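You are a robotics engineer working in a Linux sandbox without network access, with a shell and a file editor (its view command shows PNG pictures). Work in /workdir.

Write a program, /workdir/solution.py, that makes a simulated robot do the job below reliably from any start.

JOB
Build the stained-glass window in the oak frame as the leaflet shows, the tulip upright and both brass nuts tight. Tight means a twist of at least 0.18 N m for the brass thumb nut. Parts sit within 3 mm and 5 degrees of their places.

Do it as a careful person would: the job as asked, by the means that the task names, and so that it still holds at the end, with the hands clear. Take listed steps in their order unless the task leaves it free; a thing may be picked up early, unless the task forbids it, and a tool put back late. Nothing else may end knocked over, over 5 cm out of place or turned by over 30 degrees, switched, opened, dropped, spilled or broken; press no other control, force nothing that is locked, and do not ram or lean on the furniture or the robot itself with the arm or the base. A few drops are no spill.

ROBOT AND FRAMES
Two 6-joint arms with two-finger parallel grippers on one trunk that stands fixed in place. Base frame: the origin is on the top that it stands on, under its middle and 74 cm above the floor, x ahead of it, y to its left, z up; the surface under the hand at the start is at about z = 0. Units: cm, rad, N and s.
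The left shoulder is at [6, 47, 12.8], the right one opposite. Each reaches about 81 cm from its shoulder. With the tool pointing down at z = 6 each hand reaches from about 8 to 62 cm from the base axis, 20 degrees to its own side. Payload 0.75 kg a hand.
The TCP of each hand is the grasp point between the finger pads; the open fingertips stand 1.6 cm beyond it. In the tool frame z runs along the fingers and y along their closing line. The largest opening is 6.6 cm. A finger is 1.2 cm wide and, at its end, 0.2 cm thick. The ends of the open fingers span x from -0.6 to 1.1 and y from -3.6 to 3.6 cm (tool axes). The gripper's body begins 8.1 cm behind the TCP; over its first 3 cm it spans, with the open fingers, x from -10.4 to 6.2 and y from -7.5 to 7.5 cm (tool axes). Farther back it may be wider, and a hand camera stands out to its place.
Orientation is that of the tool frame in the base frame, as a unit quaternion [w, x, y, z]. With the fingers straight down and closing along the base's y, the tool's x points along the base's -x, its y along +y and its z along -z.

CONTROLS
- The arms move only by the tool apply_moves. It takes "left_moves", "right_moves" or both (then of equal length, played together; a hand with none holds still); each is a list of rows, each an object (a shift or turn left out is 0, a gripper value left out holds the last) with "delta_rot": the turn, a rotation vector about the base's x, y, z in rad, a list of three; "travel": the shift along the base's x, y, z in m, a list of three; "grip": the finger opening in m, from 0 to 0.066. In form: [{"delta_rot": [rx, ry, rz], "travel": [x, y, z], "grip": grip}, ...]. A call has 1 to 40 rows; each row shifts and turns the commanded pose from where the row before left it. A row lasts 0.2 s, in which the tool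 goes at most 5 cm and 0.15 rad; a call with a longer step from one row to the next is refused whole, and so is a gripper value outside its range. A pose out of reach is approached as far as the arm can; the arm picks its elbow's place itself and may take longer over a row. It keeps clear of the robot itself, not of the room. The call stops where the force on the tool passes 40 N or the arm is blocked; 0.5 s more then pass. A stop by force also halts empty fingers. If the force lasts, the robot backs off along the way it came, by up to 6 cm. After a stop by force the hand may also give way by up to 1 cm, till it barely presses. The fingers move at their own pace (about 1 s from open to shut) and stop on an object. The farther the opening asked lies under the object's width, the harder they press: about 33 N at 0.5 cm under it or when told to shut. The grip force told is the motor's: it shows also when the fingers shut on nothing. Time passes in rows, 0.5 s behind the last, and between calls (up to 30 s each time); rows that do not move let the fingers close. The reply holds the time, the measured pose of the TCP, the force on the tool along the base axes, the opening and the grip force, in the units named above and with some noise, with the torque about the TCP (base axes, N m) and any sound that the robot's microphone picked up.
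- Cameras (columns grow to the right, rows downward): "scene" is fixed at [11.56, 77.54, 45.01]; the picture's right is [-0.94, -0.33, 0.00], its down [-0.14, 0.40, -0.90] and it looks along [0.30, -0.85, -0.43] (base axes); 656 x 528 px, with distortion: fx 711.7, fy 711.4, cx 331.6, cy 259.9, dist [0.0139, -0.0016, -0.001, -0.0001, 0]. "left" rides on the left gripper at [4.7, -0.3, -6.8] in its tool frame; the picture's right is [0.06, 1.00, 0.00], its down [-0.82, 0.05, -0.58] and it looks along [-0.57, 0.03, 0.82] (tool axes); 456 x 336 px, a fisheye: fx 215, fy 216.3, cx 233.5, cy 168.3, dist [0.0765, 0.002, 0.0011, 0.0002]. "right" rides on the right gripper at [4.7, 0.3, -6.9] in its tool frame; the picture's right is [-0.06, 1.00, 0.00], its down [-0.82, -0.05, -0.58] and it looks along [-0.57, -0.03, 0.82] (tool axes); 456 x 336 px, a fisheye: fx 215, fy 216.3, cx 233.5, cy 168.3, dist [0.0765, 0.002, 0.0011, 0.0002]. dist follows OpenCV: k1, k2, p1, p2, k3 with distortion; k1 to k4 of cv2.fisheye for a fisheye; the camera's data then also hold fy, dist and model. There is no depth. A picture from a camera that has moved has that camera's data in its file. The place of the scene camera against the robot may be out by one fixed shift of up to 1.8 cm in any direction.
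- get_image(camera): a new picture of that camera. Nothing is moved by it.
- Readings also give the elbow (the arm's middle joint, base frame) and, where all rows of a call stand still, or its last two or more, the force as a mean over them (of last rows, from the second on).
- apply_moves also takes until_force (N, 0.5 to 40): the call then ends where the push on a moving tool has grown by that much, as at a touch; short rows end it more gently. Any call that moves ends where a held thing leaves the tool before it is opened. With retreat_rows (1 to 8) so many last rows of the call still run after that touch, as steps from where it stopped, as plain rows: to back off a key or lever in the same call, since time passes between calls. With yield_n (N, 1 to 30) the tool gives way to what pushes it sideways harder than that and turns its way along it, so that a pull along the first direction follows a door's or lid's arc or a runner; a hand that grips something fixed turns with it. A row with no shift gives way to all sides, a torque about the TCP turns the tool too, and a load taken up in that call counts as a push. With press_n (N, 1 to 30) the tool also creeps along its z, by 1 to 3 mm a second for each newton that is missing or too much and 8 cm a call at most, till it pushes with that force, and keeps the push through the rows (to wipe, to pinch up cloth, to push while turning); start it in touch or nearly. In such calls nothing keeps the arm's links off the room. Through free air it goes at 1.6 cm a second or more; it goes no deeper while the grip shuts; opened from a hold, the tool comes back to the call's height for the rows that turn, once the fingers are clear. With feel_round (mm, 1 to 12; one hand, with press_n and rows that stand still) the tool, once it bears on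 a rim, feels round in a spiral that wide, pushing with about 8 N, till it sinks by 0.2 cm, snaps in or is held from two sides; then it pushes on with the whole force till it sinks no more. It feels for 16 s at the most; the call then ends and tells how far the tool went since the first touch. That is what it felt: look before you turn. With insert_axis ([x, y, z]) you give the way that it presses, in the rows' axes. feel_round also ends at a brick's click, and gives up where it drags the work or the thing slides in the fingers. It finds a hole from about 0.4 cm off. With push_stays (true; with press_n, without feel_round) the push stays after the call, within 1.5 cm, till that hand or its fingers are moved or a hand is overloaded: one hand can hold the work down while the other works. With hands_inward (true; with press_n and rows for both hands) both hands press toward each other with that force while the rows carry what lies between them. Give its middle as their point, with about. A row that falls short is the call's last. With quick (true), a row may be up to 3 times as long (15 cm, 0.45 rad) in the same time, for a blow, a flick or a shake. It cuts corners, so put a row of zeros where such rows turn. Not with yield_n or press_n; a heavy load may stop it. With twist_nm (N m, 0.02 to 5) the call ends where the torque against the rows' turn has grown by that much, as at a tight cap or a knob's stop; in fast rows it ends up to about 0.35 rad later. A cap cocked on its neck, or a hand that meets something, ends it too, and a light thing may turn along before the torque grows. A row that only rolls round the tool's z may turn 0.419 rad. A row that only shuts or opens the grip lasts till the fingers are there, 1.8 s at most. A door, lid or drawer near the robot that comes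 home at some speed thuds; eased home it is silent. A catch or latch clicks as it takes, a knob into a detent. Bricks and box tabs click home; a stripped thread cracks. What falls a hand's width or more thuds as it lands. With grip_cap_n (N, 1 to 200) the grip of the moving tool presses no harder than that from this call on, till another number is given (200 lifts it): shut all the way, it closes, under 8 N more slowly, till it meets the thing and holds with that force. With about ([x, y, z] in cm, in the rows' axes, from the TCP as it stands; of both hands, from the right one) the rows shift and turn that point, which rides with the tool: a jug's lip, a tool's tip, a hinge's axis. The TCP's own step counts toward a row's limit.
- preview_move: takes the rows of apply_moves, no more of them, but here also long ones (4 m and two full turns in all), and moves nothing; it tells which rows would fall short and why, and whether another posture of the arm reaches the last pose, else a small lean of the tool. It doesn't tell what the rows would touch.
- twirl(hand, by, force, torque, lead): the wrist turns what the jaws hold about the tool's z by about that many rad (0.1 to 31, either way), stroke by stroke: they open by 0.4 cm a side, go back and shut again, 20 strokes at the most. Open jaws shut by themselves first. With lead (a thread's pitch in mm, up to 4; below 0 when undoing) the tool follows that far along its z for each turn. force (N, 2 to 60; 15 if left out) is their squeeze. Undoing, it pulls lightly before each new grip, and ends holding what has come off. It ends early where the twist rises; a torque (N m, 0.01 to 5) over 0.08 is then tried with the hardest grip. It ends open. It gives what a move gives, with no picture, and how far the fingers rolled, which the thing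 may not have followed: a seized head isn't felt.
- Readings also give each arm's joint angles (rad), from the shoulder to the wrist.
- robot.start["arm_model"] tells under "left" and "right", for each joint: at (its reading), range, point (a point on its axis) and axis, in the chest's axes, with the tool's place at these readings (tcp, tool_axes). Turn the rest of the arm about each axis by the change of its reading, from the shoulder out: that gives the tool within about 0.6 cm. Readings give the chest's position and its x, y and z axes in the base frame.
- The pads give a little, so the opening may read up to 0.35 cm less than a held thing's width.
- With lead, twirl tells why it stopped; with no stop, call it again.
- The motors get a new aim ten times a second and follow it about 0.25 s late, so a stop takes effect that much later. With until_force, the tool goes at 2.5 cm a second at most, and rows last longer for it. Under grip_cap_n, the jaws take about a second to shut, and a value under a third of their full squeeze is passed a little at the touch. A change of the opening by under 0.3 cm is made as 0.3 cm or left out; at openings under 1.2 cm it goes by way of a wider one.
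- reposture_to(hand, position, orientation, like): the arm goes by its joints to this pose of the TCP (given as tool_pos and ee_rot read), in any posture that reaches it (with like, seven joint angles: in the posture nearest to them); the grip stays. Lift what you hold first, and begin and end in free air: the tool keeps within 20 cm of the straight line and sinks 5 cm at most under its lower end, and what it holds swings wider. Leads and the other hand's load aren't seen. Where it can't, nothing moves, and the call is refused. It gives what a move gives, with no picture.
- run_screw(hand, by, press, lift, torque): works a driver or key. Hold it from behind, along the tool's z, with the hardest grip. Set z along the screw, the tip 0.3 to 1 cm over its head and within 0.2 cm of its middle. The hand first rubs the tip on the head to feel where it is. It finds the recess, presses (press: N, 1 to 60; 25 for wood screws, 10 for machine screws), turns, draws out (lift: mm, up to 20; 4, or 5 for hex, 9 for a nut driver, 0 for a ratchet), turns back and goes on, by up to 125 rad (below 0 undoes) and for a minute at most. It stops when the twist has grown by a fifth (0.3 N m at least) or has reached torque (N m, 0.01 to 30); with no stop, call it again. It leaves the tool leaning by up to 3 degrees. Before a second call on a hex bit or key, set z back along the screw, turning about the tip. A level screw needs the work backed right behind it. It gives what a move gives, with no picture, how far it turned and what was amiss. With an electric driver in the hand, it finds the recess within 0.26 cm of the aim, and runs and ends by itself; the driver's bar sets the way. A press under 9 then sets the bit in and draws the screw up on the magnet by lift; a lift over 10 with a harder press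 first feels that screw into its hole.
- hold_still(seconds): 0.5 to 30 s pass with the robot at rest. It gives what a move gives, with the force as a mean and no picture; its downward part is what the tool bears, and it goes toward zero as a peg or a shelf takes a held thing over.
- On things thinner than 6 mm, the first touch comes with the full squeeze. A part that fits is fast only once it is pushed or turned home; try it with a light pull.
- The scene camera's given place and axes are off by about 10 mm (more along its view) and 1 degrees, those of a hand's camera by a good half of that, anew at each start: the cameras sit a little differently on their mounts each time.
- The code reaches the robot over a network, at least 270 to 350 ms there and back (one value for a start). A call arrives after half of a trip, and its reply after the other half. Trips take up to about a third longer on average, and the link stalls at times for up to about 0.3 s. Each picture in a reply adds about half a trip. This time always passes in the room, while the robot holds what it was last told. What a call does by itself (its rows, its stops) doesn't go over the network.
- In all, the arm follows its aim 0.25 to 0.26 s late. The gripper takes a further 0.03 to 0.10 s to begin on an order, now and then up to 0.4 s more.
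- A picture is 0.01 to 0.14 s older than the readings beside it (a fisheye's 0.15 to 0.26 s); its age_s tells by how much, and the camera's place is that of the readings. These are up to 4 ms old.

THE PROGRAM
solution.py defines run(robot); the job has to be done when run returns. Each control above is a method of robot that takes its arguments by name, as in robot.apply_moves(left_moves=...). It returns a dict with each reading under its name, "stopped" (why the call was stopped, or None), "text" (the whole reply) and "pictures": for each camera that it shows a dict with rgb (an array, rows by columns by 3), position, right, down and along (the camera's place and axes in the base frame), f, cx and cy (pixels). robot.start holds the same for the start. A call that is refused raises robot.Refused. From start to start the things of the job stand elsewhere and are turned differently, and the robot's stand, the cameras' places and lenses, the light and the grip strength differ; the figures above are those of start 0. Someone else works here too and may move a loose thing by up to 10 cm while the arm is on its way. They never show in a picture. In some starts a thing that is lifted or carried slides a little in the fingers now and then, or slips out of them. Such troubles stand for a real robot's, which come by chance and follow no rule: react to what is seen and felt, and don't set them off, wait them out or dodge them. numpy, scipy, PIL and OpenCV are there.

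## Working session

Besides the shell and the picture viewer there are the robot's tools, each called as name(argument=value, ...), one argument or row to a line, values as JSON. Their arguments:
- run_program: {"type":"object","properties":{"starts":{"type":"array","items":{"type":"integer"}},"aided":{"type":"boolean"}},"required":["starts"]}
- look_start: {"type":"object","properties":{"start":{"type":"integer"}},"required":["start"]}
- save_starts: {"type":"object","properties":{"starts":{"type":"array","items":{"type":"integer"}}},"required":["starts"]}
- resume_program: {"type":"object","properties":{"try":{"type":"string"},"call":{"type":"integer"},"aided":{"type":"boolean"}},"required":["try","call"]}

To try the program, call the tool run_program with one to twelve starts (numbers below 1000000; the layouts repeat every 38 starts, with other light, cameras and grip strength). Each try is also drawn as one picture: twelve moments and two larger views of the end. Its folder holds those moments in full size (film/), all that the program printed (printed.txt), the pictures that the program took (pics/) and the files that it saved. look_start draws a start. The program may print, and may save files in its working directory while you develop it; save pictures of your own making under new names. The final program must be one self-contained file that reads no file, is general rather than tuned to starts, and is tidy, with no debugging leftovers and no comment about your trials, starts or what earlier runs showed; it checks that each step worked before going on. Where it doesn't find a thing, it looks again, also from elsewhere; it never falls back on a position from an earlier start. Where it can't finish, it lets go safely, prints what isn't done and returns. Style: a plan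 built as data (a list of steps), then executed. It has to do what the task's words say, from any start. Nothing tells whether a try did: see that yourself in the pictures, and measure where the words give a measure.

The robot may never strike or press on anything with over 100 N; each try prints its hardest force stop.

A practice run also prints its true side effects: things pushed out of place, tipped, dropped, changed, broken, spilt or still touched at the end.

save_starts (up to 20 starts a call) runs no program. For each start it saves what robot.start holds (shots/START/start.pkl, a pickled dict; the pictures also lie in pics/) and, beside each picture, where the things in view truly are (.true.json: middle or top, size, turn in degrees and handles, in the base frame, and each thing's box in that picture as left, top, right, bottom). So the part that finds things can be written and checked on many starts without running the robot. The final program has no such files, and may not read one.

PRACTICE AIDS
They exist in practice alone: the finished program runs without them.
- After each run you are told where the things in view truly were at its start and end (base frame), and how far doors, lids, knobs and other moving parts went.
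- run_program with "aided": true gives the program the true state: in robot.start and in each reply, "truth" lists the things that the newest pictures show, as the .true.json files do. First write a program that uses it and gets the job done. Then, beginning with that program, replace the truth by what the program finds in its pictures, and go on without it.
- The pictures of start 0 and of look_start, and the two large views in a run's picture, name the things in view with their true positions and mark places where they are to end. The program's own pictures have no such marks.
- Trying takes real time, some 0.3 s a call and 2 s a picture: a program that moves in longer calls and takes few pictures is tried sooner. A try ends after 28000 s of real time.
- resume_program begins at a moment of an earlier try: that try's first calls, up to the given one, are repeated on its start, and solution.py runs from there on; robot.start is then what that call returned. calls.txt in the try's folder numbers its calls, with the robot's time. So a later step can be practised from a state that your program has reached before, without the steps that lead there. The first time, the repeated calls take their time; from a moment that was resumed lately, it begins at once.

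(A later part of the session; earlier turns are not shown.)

```bash
cd /workdir && cat src/50_motion.py src/55_eyes.py
```

```text
# ---------------------------------------------------------------- moving

EMPTY = 0.12


def paced(side, points, step, spin):
    """Points along a dense path of joint angles, one for each row, that start and end gently."""
    tools = link_poses(side, points)[:, TOOL]
    turns = norm(Rotation.from_matrix(tools[1:, :3, :3] @ tools[:-1, :3, :3].swapaxes(1, 2)).as_rotvec())
    effort = np.max([norm(np.diff(tools[:, :3, 3], axis=0)) / step, turns / spin,
                     np.abs(np.diff(points, axis=0)).max(1) / (1.5 * spin)], 0)
    effort = np.r_[0, np.cumsum(effort + 1e-9)]
    speeds = np.r_[0.25, 0.65, np.ones(max(0, int(np.ceil(effort[-1] - 1.8)))), 0.65, 0.25]
    marks = np.cumsum(speeds) / speeds.sum() * effort[-1]
    return np.array([np.interp(marks, effort, column) for column in points.T]).T


def straight(arm, start, end, count=12):
    """The readings along the straight way between two poses of the tool."""
    return arm.joints_for(np.array([blend(start, end, share) for share in np.linspace(0, 1, count)]))


class Driver:
    """Moves the arms, and makes up for their sag and for the friction in their joints."""

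    def __init__(self, robot, world):
        self.robot, self.world, self.stop = robot, world, None

    def take(self, reply):
        for arm in self.world.arms:
            self.world.arm_moved(arm, solve_joints(arm.side, tool_reading(arm.side, reply)))
            arm.opening = reply[arm.side + '_grip_width']
        return reply

    def check_loads(self):
        for arm in self.world.arms:
            if arm.load and arm.opening < EMPTY:
                thing, arm.load = arm.load, None
                self.world.lose(thing)
                raise Trouble(f'the {thing.name} has slipped out of the fingers')

    def play(self, arm, rows, **options):
        """Plays rows, and tells whether they ran to their end."""
        for first in range(0, len(rows), 40):
            try:
                reply = self.take(self.robot.apply_moves(**{arm.side + '_moves': rows[first:first + 40]}, **options))
            except self.robot.Refused as refusal:
                arm.command = arm.joints + slackness(arm.side, arm.joints)[0][0]
                raise Trouble(f'a move was refused: {refusal}')
            self.stop = reply['stopped'] or ('out of reach' if 'out of reach' in reply['text'] else None)
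            if self.stop:
                if arm.load:
                    self.take(self.robot.hold_still(seconds=0.6))
                arm.command = arm.joints + slackness(arm.side, arm.joints)[0][0]
            self.check_loads()
            if self.stop:
                return False
        return True

    def command(self, arm, commands, **options):
        tools = link_poses(arm.side, np.r_[[arm.command], commands])[:, TOOL]
        steps = np.diff(np.round(tools[:, :3, 3] - tools[0, :3, 3], 2), axis=0) / 100
        rows = [{'travel': list(step), 'delta_rot': list(twist_of(b @ invert(a))[3:])}
                for step, a, b in zip(steps, tools, tools[1:])] + [{}, {}]
        arm.command = commands[-1].copy()
        return self.play(arm, rows, **options)

    def follow(self, arm, joints, touching=False, **options):
        """Leads the readings through these rows of joint angles."""
        start, lead, commands = arm.joints, np.zeros(6), []
        for a, b, sag, friction in zip(np.r_[[start], joints], joints, *slackness(arm.side, joints)):
            lead = np.clip(lead + (b - a) / 0.0015, -1, 1)
            commands.append(b + sag + friction * lead)
        whole = self.command(arm, np.array(commands), **options)
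        if whole and not touching:
            self.anchor(arm, lead * (np.abs(lead) == 1) * (np.abs(joints - start).max(0) > 0.004))
        return whole

    def anchor(self, arm, turned):
        """Corrects what is thought to be commanded by where the joints came to rest, given how they last turned."""
        (sag,), (friction,) = slackness(arm.side, arm.joints)
        arm.command += 0.7 * np.abs(turned) * (arm.joints + sag + friction * turned - arm.command)
        arm.command = arm.command.clip(arm.joints + sag - 1.3 * friction, arm.joints + sag + 1.3 * friction)

    def glide(self, arm, target, step=1.2, **options):
        """Moves the tool straight to a pose."""
        points = straight(arm, arm.world(), target)
        if joint_room(arm.side, points).min() < -0.06:
            raise Trouble('a pose is out of reach')
        return self.follow(arm, paced(arm.side, within_limits(arm.side, points), step, 0.06 * step), **options)

    def settle(self, arm, target, onward, **options):
        """Brings the tool to a pose such that every joint arrives turning as it will on the way onward."""
        goal = arm.joints_for(target)
        way = arm.joints_for(shift(*onward) @ target) - goal
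        if joint_room(arm.side, goal) < -0.03 or np.abs(goal - arm.joints).max() > 1.0:
            raise Trouble('a pose is out of reach')
        before = goal - np.where(way < 0, -1, 1) * np.maximum(np.abs(way), 0.005)
        legs = [paced(arm.side, np.linspace(a, b, 12), 1.2, 0.07) for a, b in ((arm.joints, before), (before, goal))]
        return self.follow(arm, np.concatenate(legs), **options)

    def travel(self, arm, goal):
        """Brings an arm to these readings, round whatever is in the way."""
        load = arm.load and (arm.load.kind.shape, arm.load.place)
        for pace in (1.5, 0.8):
            for margin in (2.5, 1.8, 1.2, 0.7):
                path = find_path(arm, within_limits(arm.side, goal), self.world.obstacles(arm), load, margin)
                if path:
                    break
            else:
                raise Trouble(f'the {arm.side} arm finds no way')
            legs = [paced(arm.side, np.linspace(a, b, 30), pace * margin, 0.12) for a, b in zip(path, path[1:])]
            if self.follow(arm, np.concatenate(legs)):
                return
        raise Trouble(f'the {arm.side} arm is stopped on its way')

    def park(self, arm):
        outward = np.sign(SHOULDERS[arm.side][1])
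        goal = solve_joints(arm.side, shift(30, 42 * outward, 33) @ turn(Z, -0.3 * outward) @ turn(Y, np.pi - 0.3))
        if way_between(arm.joints, goal) > 6:
            self.travel(arm, goal)

    def grip(self, arm, opening):
        if opening == 0 or abs(opening - arm.opening) > 0.1:
            self.play(arm, [{'grip': opening / 100}, {}])


# ---------------------------------------------------------------- looking

class Ground:
    """The table from above, put together from several views, at some height over whatever things rest on."""

    CORNER, SIZE = np.array([-8.0, -76.0]), np.array([82.0, 136.0])

    def __init__(self, views, scene, height, material, cell):
        self.cell = cell
        grid = self.CORNER + cell * np.indices((self.SIZE / cell).astype(int)[::-1])[::-1].transpose(1, 2, 0)
        points = np.dstack([grid, support_height(scene, grid.reshape(-1, 2)).reshape(grid.shape[:2]) + height])
        total, self.weight = np.zeros((*grid.shape[:2], 4), np.float32), np.full(grid.shape[:2], 1e-6, np.float32)
        for view in views:
            pixels, sight = view.pixels(points), norm(points - view.pose[:3, 3])
            coarse = 4.0 * np.indices(view.size[::-1] // 4)[::-1].reshape(2, -1).T
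            depth = view.cast(view.rays(coarse), view.robot_parts + scene)[0].reshape(view.size[::-1] // 4)
            free = look_up(cv2.erode(depth.astype(np.float32), np.ones((3, 3))), pixels / 4) > sight - 4
            weight = (view.shows(pixels) & free) * (view.pose[2, 3] / sight) ** 2 * (30 / sight) ** 3
            total += weight[..., None] * look_up(np.dstack([view.colours(), view.materials(0)[material]]), pixels)
            self.weight += weight
        total /= self.weight[..., None]
        self.seen, self.points = self.weight > 0.01, points
        self.suits = np.where(self.seen, total[..., 3] / 255, 0.3).astype(np.float32)
        slopes = gradients(cv2.GaussianBlur(total[..., :3] * np.float32((3, 2, 1)), (0, 0), 0.8))
        inside = cv2.erode(self.seen.astype(np.uint8), np.ones((5, 5)))
        self.edges = [inside * part / (slopes[0] + slopes[2] + 0.05 ** 2) for part in slopes]

    def matches(self, length, width, count, wanted):
        """The poses at which a rectangle of the material suits it best, with their marks."""
        rim = min(0.6 + 0.15 * width, 2.0)
        reach = int((np.hypot(length, width) / 2 + 2 * rim) / self.cell)
        y, x = self.cell * (np.indices((2 * reach + 1,) * 2) - reach)
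        angles = np.arange(0, np.pi, np.clip(0.7 * width / length, 3 * DEG, 6 * DEG if length > 3 else 45 * DEG))
        best, heading = np.full(self.suits.shape, -1, np.float32), np.zeros(self.suits.shape)
        for angle in angles:
            cos, sin = np.cos(angle), np.sin(angle)
            u, v = np.abs(cos * x + sin * y) - length / 2, np.abs(cos * y - sin * x) - width / 2
            out = np.maximum(u, v)
            inside, ring, band = out < 0, (out > 0.3 * rim) & (out < 1.3 * rim), np.exp(-(out / (0.35 * rim)) ** 2)
            nx, ny = np.where(u > v, cos, -sin), np.where(u > v, sin, cos)
            kernels = [inside / inside.sum() - 0.6 * ring / ring.sum()]
            kernels += [0.8 * band / band.sum() * part for part in (nx * nx - 0.3, 2 * nx * ny, ny * ny - 0.3)]
            marks = sum(cv2.filter2D(layer, -1, kernel.astype(np.float32))
                        for layer, kernel in zip([self.suits] + self.edges, kernels))
            heading[marks > best] = angle
            best = np.maximum(best, marks)
        best[~wanted(self.points)] = -1
        for _ in range(count):
            at = np.unravel_index(best.argmax(), best.shape)
            yield best[at], shift(*self.points[at][:2]) @ turn(Z, heading[at])
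            best[norm(self.points[..., :2] - self.points[at][:2]) < 1.0 + 0.25 * length] = -1


def support_height(scene, spots):
    """The height of the table, or of the board or base on it, under these spots."""
    height = np.zeros(len(spots))
    for shape, place in scene:
        for kind in STANDS:
            if shape is kind.shape:
                length, width, top = kind.rests[0].footprint
                local = carry(invert(place), np.c_[spots, height])[:, :2]
                height[(np.abs(local) < (length / 2, width / 2)).all(1)] = top
    return height


def in_sight(eye, points, scene):
    """The share of the points that nothing hides from there."""
    rays, hidden = unit(points - eye), np.zeros(len(points), bool)
    for shape, place in scene:
        hidden[shape.cast(carry(invert(place), eye), rays @ place[:3, :3], norm(points - eye) - 1.5)[0]] = True
    return 1 - hidden.mean()


class Eyes:
    """Takes pictures and brings what they show into the filter."""

    def __init__(self, robot, world, driver):
        self.robot, self.world, self.driver = robot, world, driver

    def snap(self, arm, picture=None):
        picture = picture or self.robot.get_image(camera=arm.side)['pictures'][arm.side]
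        self.world.arm_moved(arm, solve_joints(arm.side, camera_pose(picture) @ invert(arm.mount)))
        arm.table = table_colour(picture['rgb'], arm.table)
        view = View(picture, arm.table)
        view.arm, view.joints, view.opening, view.other = arm, arm.joints, arm.opening, arm.other.shapes()
        return self.aim(view)

    def aim(self, view):
        """Gives a view the pose that is now thought right for it."""
        tool = view.arm.tool_at(view.joints)
        view.pose = tool @ view.arm.camera.place
        view.robot_parts = [(finger_shape(round(view.opening, 1)), tool)] + view.other + TRUNK
        return view

    @contextlib.contextmanager
    def back_at(self, view):
        """Lets the filter go back to the posture in which a view was taken."""
        now = view.arm.joints
        self.world.arm_moved(view.arm, view.joints)
        yield self.aim(view)
        self.world.arm_moved(view.arm, now)

    def measure_fingers(self, view):
        """Learns from the fingers' outline how the camera sits on its mount."""
        arm = view.arm
        with self.back_at(view):
            view.robot_parts = []
            seen = fit([view], finger_shape(round(view.opening, 2)), arm.world(), self.world.doubt(arm, arm.camera), [],
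                       lambda points: points[:, 2] > -2.3)
            if seen.quality > 0.6:
                self.world.learn(arm, arm.camera, seen._replace(information=seen.information / 3, pull=seen.pull / 3))
        return seen

    def measure(self, view, thing, enough=0.45):
        """Fits a thing to a view, and learns from that if it suits."""
        with self.back_at(view):
            seen = fit([view], thing.kind.shape, thing.world(), self.world.doubt(thing, view.arm.camera),
                       self.world.shapes([thing]))
            if seen.quality > enough and seen.amount > 6:
                self.world.learn(thing, view.arm.camera, seen)
        return seen

    def follow(self, view, thing, narrow, wide, enough=0.45):
        """Fits a thing that may have shifted by one of two covariances; the wider has to suit clearly better."""
        before = self.world.save()
        self.world.loosen(thing, narrow)
        seen = self.measure(view, thing, enough)
        if seen.quality < 0.72 and seen.amount > 6:
            kept, needed = self.world.save(), max(seen.quality + 0.08, enough + 0.1)
            self.world.restore(before)
            self.world.loosen(thing, wide)
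            other = self.measure(view, thing, needed)
            if other.quality > needed and other.amount > 6:
                return other
            self.world.restore(kept)
        return seen

    def slide_of(self, view, strip):
        """How far a long strip has slid along itself, by where its long edges are seen to end."""
        outline = Outline(self.aim(view), ENDLESS, strip.world(), self.world.shapes([strip]))
        if len(outline.points) < 10:
            return 0.0
        support = outline.weight * (agreement(*outline.measure(strip.world(), 2.0)[:2]) - 0.4)
        slides = np.arange(-20, 21) * 0.25
        covered = np.abs(outline.points[:, 2] - LONG_LENGTH / 2 - slides[:, None]) < LONG_LENGTH / 2
        marks = covered @ support - (0.9 + 0.4 * np.abs(slides)) * (slides != 0)
        return slides[marks.argmax()]

    def shown(self, view, thing):
        """How much of a thing's edges a view should show."""
        return Outline(self.aim(view), thing.kind.shape, thing.world(), self.world.shapes([thing])).weight.sum()

    def best_views(self, views, thing, count):
        amounts = [self.shown(view, thing) for view in views]
        return [views[i] for i in np.argsort(amounts)[::-1][:count] if amounts[i] > 6]

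    def try_out(self, thing, parent, place, covariance, views):
        """Supposes a thing to be about there. Gives how well the views bear that out, and the filter after them."""
        before = self.world.save()
        self.world.reset(thing, parent, place, covariance)
        fits = []
        for view in self.best_views(views, thing, 3):
            fits.append(self.measure(view, thing, 0.3))
            if fits[0].quality < 0.3:
                break
        quality = sum(seen.quality * seen.amount for seen in fits) / (sum(seen.amount for seen in fits) + 10)
        others = self.world.shapes([thing] + [other for other in self.world.things if other.parent is thing])
        overlap = thing.kind.shape.overlap(thing.world(), others + TRUNK)
        after = self.world.save()
        self.world.restore(before)
        return quality - overlap, after

    def suppose(self, thing, place, views, rests, good=0.72):
        """Tries the ways in which a thing may rest about there; gives the best mark and the filter after it."""
        best = -1.0, None
        for rest in rests:
            to_thing = adjoint(invert(rest.place))
            quality, state = self.try_out(thing, None, place @ rest.place, to_thing @ rest.doubt @ to_thing.T, views)
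            best = max(best, (quality - rest.rarity, state), key=lambda entry: entry[0])
            if best[0] > good:
                break
        return best

    def on_table(self, spots):
        """Which of these spots lie on the part of the table that belongs to the job."""
        inside = [shape.rough_distance(spots) > 1.0 for shape, _ in self.world.room[1:4]]
        inside += [norm(spots[..., :2] - at[:2]) > 10 for at in SHOULDERS.values()]
        return np.all(inside, 0) & (spots[..., 0] > -4) & (spots[..., 1] < 42)

    def candidates(self, kind, count, views, wanted, fallen):
        """Places where things of a kind may rest, each with its mark and its ways of resting.

        A place counts for less where a close look has found nothing.
        """
        scene, rests = self.world.shapes(), [rest for rest in kind.rests if fallen or rest.rarity < FALLEN]
        taken = [thing.middle()[:2] for thing in self.world.things if thing.kind is kind and thing.known()]
        length, width, height = rests[0].footprint
        ground = Ground(list(map(self.aim, views)), scene, height, kind.material, 0.25 if width < 3 else 0.5)
        highest = 0 if kind in STANDS else BASE_TOP if fallen and kind.material != OAK else BOARD_TOP
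        for mark, place in ground.matches(length, width, count + 3, lambda spots: self.on_table(spots) & wanted(spots)):
            place[2, 3] = support_height(scene, place[None, :2, 3])[0]
            if place[2, 3] <= highest and all(norm(place[:2, 3] - spot) > 2 for spot in taken):
                yield mark - 0.12 * sum(norm(place[:2, 3] - spot[:2]) < 3 for spot in self.world.blanks), place, rests

    def find(self, things, views, wanted=lambda spots: True, fallen=False):
        """Looks for things of one kind in the views, and tells whether all were found."""
        for thing in things:
            thing.parent, thing.found = None, False
        spots = sorted(self.candidates(things[0].kind, len(things), views, wanted, fallen), key=lambda spot: -spot[0])
        for thing in things:
            best = 1.1, None, None
            for number, (mark, place, rests) in enumerate(spots):
                if mark + 0.33 < best[0]:
                    break
                quality, state = self.suppose(thing, place, views, rests)
                if quality > 0.3 and mark + quality / 2 > best[0]:
                    best = mark + quality / 2, state, number
            if best[1] is None:
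                return False
            self.world.restore(best[1])
            del spots[best[2]]
        return True

    def face_colours(self, pane, views):
        """The colours over a pane's face, and the heights at which they lie."""
        grid = np.array(list(itertools.product(np.linspace(-2.6, 2.6, 12), [0], np.linspace(1.4, 6.2, 14))))
        total, weight = np.zeros(grid.shape), np.zeros(len(grid))
        for view in map(self.aim, views):
            off_face = carry(invert(pane.world()), view.pose[:3, 3])[1]
            points = carry(pane.world(), grid + 0.2 * np.sign(off_face) * Y)
            pixels, sight = view.pixels(points), norm(points - view.pose[:3, 3])
            free = view.cast(view.rays(pixels), self.world.shapes() + view.robot_parts)[0] > sight - 0.3
            share = (free & view.shows(pixels)) * (abs(off_face) / sight ** 2) ** 3
            total += share[:, None] * look_up(view.colours(), pixels[None])[0]
            weight += share
        return total[weight > 0, :2] / weight[weight > 0, None], grid[weight > 0, 2]

    def stances(self, arm, target, distance, rise, count=3000):
        """Random readings at which the camera shows a point above its fingers, and where it then stands."""
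        heading, rise = RANDOM.uniform(0, 2 * np.pi, count), RANDOM.uniform(*rise, count) * DEG
        back = np.c_[np.cos(heading) * np.cos(rise), np.sin(heading) * np.cos(rise), np.sin(rise)]
        right = unit(np.cross(-back, Z))
        angles = np.c_[RANDOM.uniform(-np.pi, np.pi, count), RANDOM.uniform(-24, -14, count) * DEG]
        axes = np.stack([right, np.cross(-back, right), -back], -1) @ Rotation.from_euler('ZX', angles).as_matrix()
        places = target + back * RANDOM.uniform(*distance, (count, 1))
        joints = arm.joints_for(poses(axes, places) @ invert(arm.camera.place))
        usable = joint_room(arm.side, joints) > 0.1
        return joints[usable], places[usable]

    def go_to_see(self, arm, points, distance, rise, dislike, scene, earlier=(), keep_off=()):
        """Takes the camera to where it sees these points, if it can, and otherwise than in the earlier views.

        `dislike` rates the directions from the points to the camera.
        """
        target = np.mean(points, 0)
        joints, places = self.stances(arm, target, distance, rise)
        backs = unit(places - target)
        cost = 0.5 * norm(places - target) + 0.08 * way_between(joints, arm.joints) + dislike(backs)
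        cost += sum(30 * np.maximum(backs @ unit(view.pose[:3, 3] - target) - 0.6, 0) for view in earlier)
        order = np.argsort(cost)[:600]
        obstacles = self.world.obstacles(arm) + list(keep_off)
        scene = scene + TRUNK + arm.other.shapes()
        failures = 0
        for batch in np.array_split(order, 10):
            for index in batch[clearance(arm, joints[batch], obstacles) > 2.4] if len(batch) else ():
                if in_sight(places[index], points, scene) > 0.6:
                    try:
                        self.driver.travel(arm, joints[index])
                        return True
                    except Trouble:
                        failures += 1
                        if failures > 2:
                            return False
        return False

    def view_of(self, points, distance, rise, dislike, scene, earlier=()):
        """A view of these points by the nearest hand that gets to see them; or None."""
        for arm in sorted(self.world.arms, key=lambda arm: norm(np.mean(points, 0) - SHOULDERS[arm.side])):
            if not arm.load:
                self.driver.park(arm.other)
                self.driver.grip(arm, WIDEST)
                if self.go_to_see(arm, points, distance, rise, dislike, scene, earlier):
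                    return self.snap(arm)
        return None
```

```bash
cd /workdir && cat src/57_survey.py src/60_plan.py
```

```text
# ---------------------------------------------------------------- finding everything

SURVEY_SPOTS = {'left': ((30, 22), (45, 12), (32, -3), (18, 5), (30, 32)),
                'right': ((30, -8), (48, -15), (45, -42), (25, -45), (12, -22), (28, -25))}
PANE_COLOURS = {'blue pane': (0.07, 0.05), 'amber pane': (0.36, -0.46),
                'leaf pane': (0.13, -0.22), 'tulip pane': (0.41, -0.11)}


class Survey:
    """Looks over the whole table and enters the things in the world."""

    def __init__(self, world, driver, eyes):
        self.world, self.driver, self.eyes = world, driver, eyes
        self.frame, self.rack, self.board, self.leaflet = (world.add(kind) for kind in (FRAME, RACK, BOARD, LEAFLET))
        self.stands = [self.frame, self.board, self.rack]
        self.panes = [world.add(PANE, self.rack, shift(x, y, BOARD_TOP), spread(0.08, 0.03, 0.01, 0.4, 0.05, 0.3))
                      for x, y in RACK_PLACES]
        for x, y in HOLDER_PLACES:
            world.add(LONG, self.board, shift(x, y, BOARD_TOP), spread(0.04, 0.04, 0.01, 0.5, 0.5, 1.5))
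        self.loose = [[world.add(kind) for _ in range(count)] for kind, count in ((RAIL, 1), (NUT, 2), (SHORT, 3))]

    def sweep(self, scatter):
        """Views from above of the whole table."""
        views = []
        for arm in self.world.arms:
            self.driver.park(arm.other)
            self.driver.grip(arm, WIDEST)
            for number, spot in enumerate(SURVEY_SPOTS[arm.side]):
                point = np.r_[spot + RANDOM.normal(0, scatter, 2), 0.0]
                if self.eyes.go_to_see(arm, [point], (32, 44), (62, 89), lambda backs: 25 * norm(backs[:, :2]), []):
                    views.append(self.eyes.snap(arm))
                    if number < 3:
                        self.eyes.measure_fingers(views[-1])
        return views

    def run(self, start):
        views = [self.eyes.snap(arm, start['pictures'][arm.side]) for arm in self.world.arms]
        for attempt in range(3):
            views = views[-6:] + self.sweep(4.0 * attempt)
            if self.enter(views):
                return
        raise Trouble('the frame, the rack or the strip board was not found')

    def enter(self, views):
        for stand in self.stands:
            if not stand.found and self.eyes.find([stand], views):
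                for view in self.eyes.best_views(views, stand, 9)[3:]:
                    self.eyes.measure(view, stand)
        if not (all(stand.found for stand in self.stands) and self.name_panes(views)):
            return False
        clear = [view for view in views if view.table is not GLARING]
        self.find_walls(clear)
        self.find_leaflet(clear)
        for things in self.loose:
            self.eyes.find(things, views)
        return True

    def search(self, thing):
        """Looks for a thing that is not where it was thought to be: about there, and then all over the table."""
        last, views = thing.middle() * (1, 1, 0), []
        for radius, count in ((13, 2), (20, 2)) if thing.found or thing.missing else ():
            for _ in range(count):
                point = last + RANDOM.normal(0, radius / 3 * (radius > 13), 3) * (1, 1, 0) + Z
                view = self.eyes.view_of([point], (26, 38), (50, 89), lambda backs: 10 * norm(backs[:, :2]),
                                         self.world.shapes([thing] + self.stands[1:]), views)
                views += [view] if view else []
            if views and self.recognise(thing, views, last, radius):
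                return
        for scatter in (0.0, 5.0):
            if self.recognise(thing, self.sweep(scatter), last, np.inf):
                return
        raise Trouble(f'the {thing.name} is nowhere to be seen')

    def find_again(self, thing, views, centre, radius):
        """Finds a thing within a circle, with the heading nearest to its last; else leaves it as it was."""
        before, last = self.world.save(), thing.world()
        if not self.eyes.find([thing], views, lambda spots: norm(spots[..., :2] - centre[:2]) < radius, True):
            self.world.restore(before)
            return False
        if thing.kind in (FRAME, RACK) and thing.place[:3, 0] @ last[:3, 0] < 0:
            self.world.relabel(thing, BOTH_WAYS[1])
        if thing.kind is PANE:
            set_upright(self.world, thing, *self.eyes.face_colours(thing, views))
        return True

    def recognise(self, thing, views, centre, radius):
        """Checks the stands in these views, and then looks for the thing: where it was, and then about."""
        for stand in self.stands:
            if max(self.eyes.shown(view, stand) for view in views) > 40:
                quality, state = self.eyes.try_out(stand, None, stand.place, spread(0.5, 0.5, 0.01, 0.03, 0.03, 2), views)
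                if quality > 0.5 or not self.find_again(stand, views, stand.middle(), 16) and quality > 0.35:
                    self.world.restore(state)
        if thing in self.stands:
            return not thing.missing
        if thing.parent and not thing.parent.missing:
            quality, state = self.eyes.try_out(thing, thing.parent, thing.place, spread(0.2, 0.1, 0.1, 1.5, 1.5, 1.5), views)
            if quality > 0.35:
                self.world.restore(state)
                return True
        elif thing.found and thing.kind is not PANE:
            spot, along = thing.middle()[:2], thing.world()[:2, thing.kind.shape.half.argmax()]
            place = shift(*spot, *support_height(self.world.shapes(), spot[None])) @ turn(Z, np.arctan2(along[1], along[0]))
            quality, state = self.eyes.suppose(thing, place, views, thing.kind.rests)
            if quality > 0.55:
                self.world.restore(state)
                return True
        return self.find_again(thing, views, centre, radius)

    def name_panes(self, views):
        names = [step.part for step in PLAN if step.part in PANE_COLOURS]
        faces = [self.eyes.face_colours(pane, views) for pane in self.panes]
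        if min(len(colours) for colours, _ in faces) < 60:
            return False
        misses = [[norm(colours.mean(0) - PANE_COLOURS[name]) ** 2 for name in names] for colours, _ in faces]
        for pane, index, face in zip(self.panes, linear_sum_assignment(misses)[1], faces):
            pane.name = names[index]
            set_upright(self.world, pane, *face)
        return True

    def find_leaflet(self, views):
        """The leaflet stands on the side of the paper's patch that faces the robot."""
        ground = Ground(list(map(self.eyes.aim, views)), self.world.shapes(), 0.0, PAPER, 0.5)
        _, labels, sizes, _ = cv2.connectedComponentsWithStats(np.uint8(ground.suits > 0.6))
        if len(sizes) < 2 or sizes[1:, -1].max() < 300 or not any(view.arm.side == 'left' for view in views):
            self.world.room += UNSEEN_LEAFLET
            return
        paper = ground.points[labels == 1 + sizes[1:, -1].argmax()]
        feet = []
        for heading in np.arange(-135, -45, 1.0) * DEG:
            local = carry(turn(Z, -heading), paper)
            feet.append((local[local[:, 1] < local[:, 1].min() + 1.5], heading))
        foot, heading = max(feet, key=lambda entry: len(entry[0]))
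        place = turn(Z, heading) @ shift((foot[:, 0].min() + foot[:, 0].max()) / 2, foot[:, 1].min() + 9.6)
        self.world.reset(self.leaflet, None, place, spread(0.5, 0.5, 0.01, 0.03, 0.03, 1.0))

    def find_walls(self, views):
        """The walls stand just beyond where the table is seen to end."""
        ground = Ground(list(map(self.eyes.aim, views)), self.world.shapes(), 0.0, TABLE, 0.5)
        table, (x, y, _) = ground.suits > 0.6, ground.points.transpose(2, 0, 1)
        rows, columns = table.sum(1) > 30, (table & (y < 0)).sum(0) > 30
        seen = rows.any() and columns.any() and any(view.arm.side == 'right' for view in views)
        walls = (y[rows].min() - 3.5, x[:, columns].max() - 0.5) if seen else ()
        self.world.room = room_shapes(*walls, neighbour=self.rack.middle()[1] + 20)


def set_upright(world, pane, colours, heights):
    """Turns a pane's own axes over if its tulip or its leaves show that it stands on its head."""
    marks = {'tulip pane': colours[:, 0], 'leaf pane': colours[:, 1]}.get(pane.name)
    if marks is not None and len(marks) > 20 and np.corrcoef(marks, heights)[0, 1] < -0.1:
        world.relabel(pane, half_turns(PANE_HEIGHT / 2)[1])


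# ---------------------------------------------------------------- choosing grips

# A part comes straight down to its seat. `entry` is how high above it the part first meets its
# guides, and `drop` from how high it may slide home where the hand cannot follow it.
Seat = namedtuple('Seat', 'place entry drop')
# A pick tells the tool's pose against the thing and its opening; the grip is the hold after it has shut.
Pick = namedtuple('Pick', 'cost arm grip tool opening')
# A loose thing may be taken askew, for the closing fingers turn it into line.
Style = namedtuple('Style', 'cost room yaw tilt')
STYLES = sorted(Style(narrow + 0.12 * abs(yaw) + 0.16 * abs(tilt), room, yaw * DEG, tilt * DEG)
                for narrow, room in ((0, 2.0), (0.5, 1.3)) for yaw in (0, -18, 18, -32, 32) for tilt in (0, -12, 12, -24, 24))
HOVER, STAND_OFF, SOFT_DROP = 2.0, 5.0, 7.5
HAND_OVER_COST, PUT_DOWN_COST = 6.0, 9.0
NUT_OPENING, STROKE_STEP = 3.6, 10 * DEG


def opening_for(grip, room=2.0):
    return round(min(grip.width + room, WIDEST), 1)


def lift_for(thing):
    """How far a thing has to rise to be free of what it rests in."""
    if thing.parent and thing.parent.kind is FRAME:
        return STUD_TOP + 0.5 - carry(thing.place, thing.kind.shape.corners)[:, 2].min()
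    return 4.5 if thing.kind is LONG else 3.0


def raised(places, heights):
    """Each of the poses at each of the heights above it."""
    return np.array([shift(z=height) for height in heights]) @ places[:, None]


def by_width(grips):
    """The numbers of the grips, in groups of one width."""
    return {width: [number for number, grip in enumerate(grips) if grip.width == width]
            for width in {grip.width for grip in grips}}


def nearness(gaps, margin):
    """What it costs to come so near to an obstacle."""
    return np.where(gaps > margin, 1.2 * np.maximum(1.5 - gaps, 0) ** 2 + 30 * np.maximum(0.35 - gaps, 0) ** 2, np.inf)


def path_costs(arm, tools, obstacles, opening, margin):
    """For rows of poses: what each pose costs for being near an obstacle or a joint's limit."""
    joints = arm.joints_for(tools)
    room = joint_room(arm.side, joints)
    gaps, usable = np.full(room.shape, -1.0), (room > 0.01).all(1) & (np.ptp(joints, axis=1) < 1.5).all(1)
    if usable.any():
        gaps[usable] = clearance(arm, joints[usable].reshape(-1, 6), obstacles, opening, cap=1.5).reshape(-1, tools.shape[1])
    return nearness(gaps, margin) + 75 * np.maximum(0.2 - room, 0) ** 2 + 1500 * np.maximum(0.06 - room, 0) ** 2


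def table_costs(tools, opening):
    """What poses cost for bringing the hand's body or the wrist near the table."""
    corners = hand_shape(opening).corners
    body = np.r_[corners[corners[:, 2] < -2], box(4.5, 4.5, (-HAND - 4, -HAND), BLACK).corners]
    return nearness(carry(tools, body)[..., 2].min(1), 0.2)


def second_holds(kind, held, grips):
    """For each of the grips the tool poses with which another hand can take it beside the one that holds."""
    tools = np.array([twin @ grip.tool for grip in grips for twin in kind.twins])
    free = norm(carry(tools, -12 * Z[None])[:, 0] - carry(held.tool, -12 * Z)) > 15
    giver = [(hand_shape(opening_for(held, 1.0)), held.tool)]
    for (width, group), back in itertools.product(by_width(grips).items(), (0, 2, 4)):
        rows = free & np.isin(np.arange(len(tools)) // len(kind.twins), group)
        if rows.any():
            free[rows] = shape_clearance(hand_shape(opening_for(grips[group[0]])), tools[rows] @ shift(z=-back), giver, 1.0) > 0.5
    return [own[usable] for own, usable in zip(tools.reshape(len(grips), -1, 4, 4), free.reshape(len(grips), -1))]


class Planner:
    """Chooses hands and grips. It leaves the idle arm out of account, as that makes room when asked."""

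    def __init__(self, world):
        self.world, self.passes = world, {}

    def surroundings(self, thing):
        return self.world.room + self.world.shapes([thing])

    def picks(self, thing, place, arm, style=STYLES[0]):
        """For each of the kind's grips the best way to take the thing from that place."""
        kind, scene, result = thing.kind, self.world.shapes([thing]), {}
        obstacles = self.surroundings(thing)[1:] + [(kind.shape, place)]
        heights = carry(place, kind.shape.corners)[:, 2]
        for width, group in by_width(kind.grips).items():
            opening = opening_for(kind.grips[group[0]], style.room)
            holds = place @ np.array([twin @ kind.grips[number].tool for number in group for twin in kind.twins])
            pads = poses(np.eye(3), carry(holds, PAD[None])[:, 0])
            tools = pads @ turn(Z, style.yaw) @ invert(pads) @ holds @ shift(*PAD) @ turn(X, style.tilt) @ shift(*-PAD)
            tips = carry(tools, fingertips(opening, opening + 1.0))
            floor = support_height(scene, tips.reshape(-1, 3)[:, :2]).reshape(len(tools), -1) + min(0.18, np.ptp(heights) / 5)
            lifts = poses(np.eye(3), np.maximum(floor - tips[..., 2], 0).max(1)[:, None] * Z)
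            holds, tools = lifts @ holds, lifts @ tools
            depth = heights.max() - carry(tools, fingertips(width))[..., 2].reshape(-1, 2, 2).min(2).max(1)
            way = np.stack([tools @ shift(z=-STAND_OFF), tools @ shift(z=-STAND_OFF / 2), tools], 1)
            costs = path_costs(arm, way, obstacles, opening, 0.03).max(1) + 1.5 * (1 + tools[:, 2, 2]) + style.cost
            costs += table_costs(tools, opening)
            for failed in thing.failed_picks:
                costs += 3.0 * np.maximum(np.abs(tools[:, :3, 1] @ failed[:3, 1]) * (tools[:, :3, 2] @ failed[:3, 2]), 0) ** 12
            liftable = joint_room(arm.side, arm.joints_for(shift(z=lift_for(thing)) @ tools)) > 0.01
            costs += np.where(liftable & (depth > 0.25), 15 * np.maximum(0.7 - depth, 0), np.inf)
            for number, row in zip(group, np.arange(len(costs)).reshape(len(group), -1)):
                best, grip = row[costs[row].argmin()], kind.grips[number]
                result[number] = Pick(costs[best] + grip.cost, arm, grip._replace(tool=invert(place) @ holds[best]),
                                      invert(place) @ tools[best], opening)
        return [result[number] for number in range(len(kind.grips))]

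    def placings(self, thing, seat, arm, grips):
        """For each grip: the cost of seating the thing, its pose there, and how high above that it is let go."""
        kind, obstacles = thing.kind, self.surroundings(thing)
        places = seat.place @ np.array(kind.twins)
        heights = np.r_[np.arange(0, min(seat.drop, seat.entry) + 0.1, 0.5), seat.entry, seat.entry + HOVER]
        result = [(np.inf, None, None)] * len(grips)
        for width, group in by_width(grips).items():
            group = [number for number in group if grips[number].places]
            if not group:
                continue
            tools = np.array([place @ grips[number].tool for number in group for place in places])
            costs = path_costs(arm, raised(tools, heights), obstacles, width + 0.4, 0.15)
            worst = np.maximum.accumulate(costs[:, ::-1], 1)[:, :1:-1] + heights[:-2] + 6.0 * (heights[:-2] > SOFT_DROP)
            total = (worst.min(1) + 2.0 * (1 + tools[:, 2, 2]) * (kind is not LONG)).reshape(len(group), -1)
            for row, number in enumerate(group):
                twin = total[row].argmin()
                result[number] = total[row, twin], places[twin], heights[worst[row * len(places) + twin].argmin()]
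        return result

    def outlook(self, thing, seat):
        """For each arm and each of the kind's grips: what it costs to seat the thing, with up to three hand-overs."""
        kind = thing.kind
        outlook = direct = {arm: np.array([cost for cost, _, _ in self.placings(thing, seat, arm, kind.grips)])
                            for arm in self.world.arms}
        if kind is not NUT and kind.name not in self.passes:
            self.passes[kind.name] = np.array([
                [grip.cost + HAND_OVER_COST if len(holds) else np.inf
                 for grip, holds in zip(kind.grips, second_holds(kind, held, kind.grips))] for held in kind.grips])
        for _ in range(0 if kind is NUT else 3):
            outlook = {arm: np.minimum(direct[arm], (self.passes[kind.name] + outlook[arm.other]).min(1)) for arm in direct}
        return outlook

    def best_pick(self, thing, place, outlook, styles, limit=np.inf):
        """The pick that leads to the seat at the least cost, with that cost; or None."""
        least, best = min(costs.min() for costs in outlook.values()), None
        for style, arm in itertools.product(styles, self.world.arms):
            if style.cost + least + 1.0 < limit:
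                for pick, later in zip(self.picks(thing, place, arm, style), outlook[arm]):
                    if pick.cost + later < limit:
                        limit, best = pick.cost + later, pick._replace(cost=pick.cost + later)
        return best

    def choose(self, things, outlook):
        """Which of these things to take, and how. One that lies loose may be put down and taken anew."""
        least, best, limit = min(costs.min() for costs in outlook.values()), (None, None), np.inf
        for styles, thing in itertools.product((STYLES[:2], STYLES[2:]), things):
            later = outlook
            if thing.parent is None and thing.kind in (SHORT, NUT, RAIL):
                later = {arm: np.minimum(costs, least + PUT_DOWN_COST + 3.0) for arm, costs in outlook.items()}
            elif styles[0] is not STYLES[0]:
                continue
            pick = self.best_pick(thing, thing.world(), later, styles, limit)
            if pick:
                best, limit = (thing, pick), pick.cost
        return best

    def meeting(self, thing, giver, held, hold, count=2500):
        """The giver's readings at which the other hand can take the thing in that hold; or None."""
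        taker, obstacles = giver.other, self.surroundings(thing)
        spots = RANDOM.uniform((14, -22, 16), (40, 22, 42), (count, 3))
        places = poses(Rotation.random(count, RANDOM).as_matrix(), spots) @ shift(*-thing.kind.shape.middle)
        givers, takers = (arm.joints_for(np.stack([places @ tool, places @ tool @ shift(z=-STAND_OFF)], 1))
                          for arm, tool in ((giver, held.tool), (taker, hold)))
        room = np.minimum(joint_room(giver.side, givers).min(1), joint_room(taker.side, takers).min(1))
        for index in np.argsort(-np.minimum(room, 0.35) + 0.002 * way_between(givers[:, 0], giver.joints))[:40]:
            load = thing.kind.shape, invert(held.tool)
            if (room[index] > 0.08 and clearance(giver, givers[index], obstacles, load=load).min() > 2.9
                    and clearance(taker, takers[index], obstacles + giver.shapes(givers[index, 0])[:2]).min() > 2.9):
                return givers[index, 0]
        return None

    def takeover(self, thing, giver, held, outlook, limit):
        """The best pick for the other hand, with what it costs from there on, and the giver's readings for it."""
        grips = thing.kind.grips
        if thing.kind is NUT or not outlook[giver.other].min() + HAND_OVER_COST < limit:
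            return None, None
        options = [(later + grip.cost + HAND_OVER_COST, grip, hold) for grip, later, holds
                   in zip(grips, outlook[giver.other], second_holds(thing.kind, held, grips)) for hold in holds]
        for cost, grip, hold in sorted(options, key=lambda option: option[0])[:12]:
            joints = self.meeting(thing, giver, held, hold) if cost < limit else None
            if joints is not None:
                return Pick(cost, giver.other, grip._replace(tool=hold), hold, opening_for(grip)), joints
        return None, None

    def resting_places(self, thing, arm, held, count=600):
        """Free places on the table where the hand can lay the thing down as it holds it, the easiest first."""
        kind, obstacles = thing.kind, self.surroundings(thing)
        ways = [rest.place @ twin for rest in kind.rests if rest.rarity != TIPPED for twin in kind.twins[:4]]
        as_held = pose(thing.world()[:3, :3])
        ways.append(shift(z=-carry(as_held, kind.shape.corners)[:, 2].min()) @ as_held)
        which = RANDOM.integers(len(ways), size=count)
        places = poses(Rotation.from_rotvec(RANDOM.uniform(-np.pi, np.pi, (count, 1)) * Z).as_matrix(),
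                       RANDOM.uniform((14, -38, 0), (48, 32, 0), (count, 3))) @ np.array(ways)[which]
        tools = shift(z=0.2) @ places @ held.tool
        costs = path_costs(arm, raised(tools, (0, STAND_OFF)), obstacles, opening_for(held, 1.0), 0.03).max(1)
        costs += 2.0 * (1 + tools[:, 2, 2]) + 20.0 * (which == len(ways) - 1) + 10.0 * (np.abs(places[:, 2, 2]) < 0.5)
        gaps = shape_clearance(kind.shape, places, obstacles[1:], 5.0)
        costs += np.where(gaps > 1.5, 5.0 - gaps, np.inf)
        return [places[index] for index in np.argsort(costs) if np.isfinite(costs[index])]

    def stopover(self, thing, arm, held, outlook, limit):
        """The place to lay the thing down at, if taking it anew from there costs less than the limit; or None."""
        best, limit = None, limit - PUT_DOWN_COST
        if thing.kind in (SHORT, NUT, RAIL) and min(costs.min() for costs in outlook.values()) + 1.0 < limit:
            for number, place in enumerate(self.resting_places(thing, arm, held)[:60]):
                if best is not None and number >= 12:
                    break
                pick = self.best_pick(thing, place, outlook, STYLES[:1], limit)
                if pick:
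                    best, limit = place, pick.cost
        return best

    def stroke(self, nut, seat):
        """The pick from which a nut on its stud is turned best, and the angle of the clockwise stroke from there."""
        obstacles, angles, best = self.surroundings(nut), -STROKE_STEP * np.arange(36), (np.inf, None, None)
        turns = np.array([turn(Z, angle) for angle in angles])
        for arm, grip in itertools.product(self.world.arms, NUT.grips):
            tools = seat.place @ turns @ grip.tool
            costs = path_costs(arm, raised(tools, (0.1, 0.7)), obstacles, NUT_OPENING, 0.03).max(1)
            first = path_costs(arm, np.stack([tools, tools @ shift(z=-STAND_OFF)], 1), obstacles, NUT_OPENING, 0.03)[:, 1]
            jumps = np.abs(arm.joints_for(tools) - np.roll(arm.joints_for(tools), 1, 0)).max(1) > 3 * STROKE_STEP
            worst = np.maximum(costs, first) + 4.0 * (1 + grip.tool[2, 2])
            for steps in range(1, 19):
                worst = np.maximum(worst, np.roll(np.where(jumps, np.inf, costs + 4.0 * (1 + grip.tool[2, 2])), -steps))
                if steps >= 3 and worst.min() + 50 / steps < best[0]:
                    hold = turns[worst.argmin()] @ grip.tool
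                    best = worst.min() + 50 / steps, Pick(0.0, arm, grip._replace(tool=hold), hold, NUT_OPENING), steps
        if best[1] is None:
            raise Trouble('no hand can turn the nut')
        return best[1], best[2] * STROKE_STEP
```

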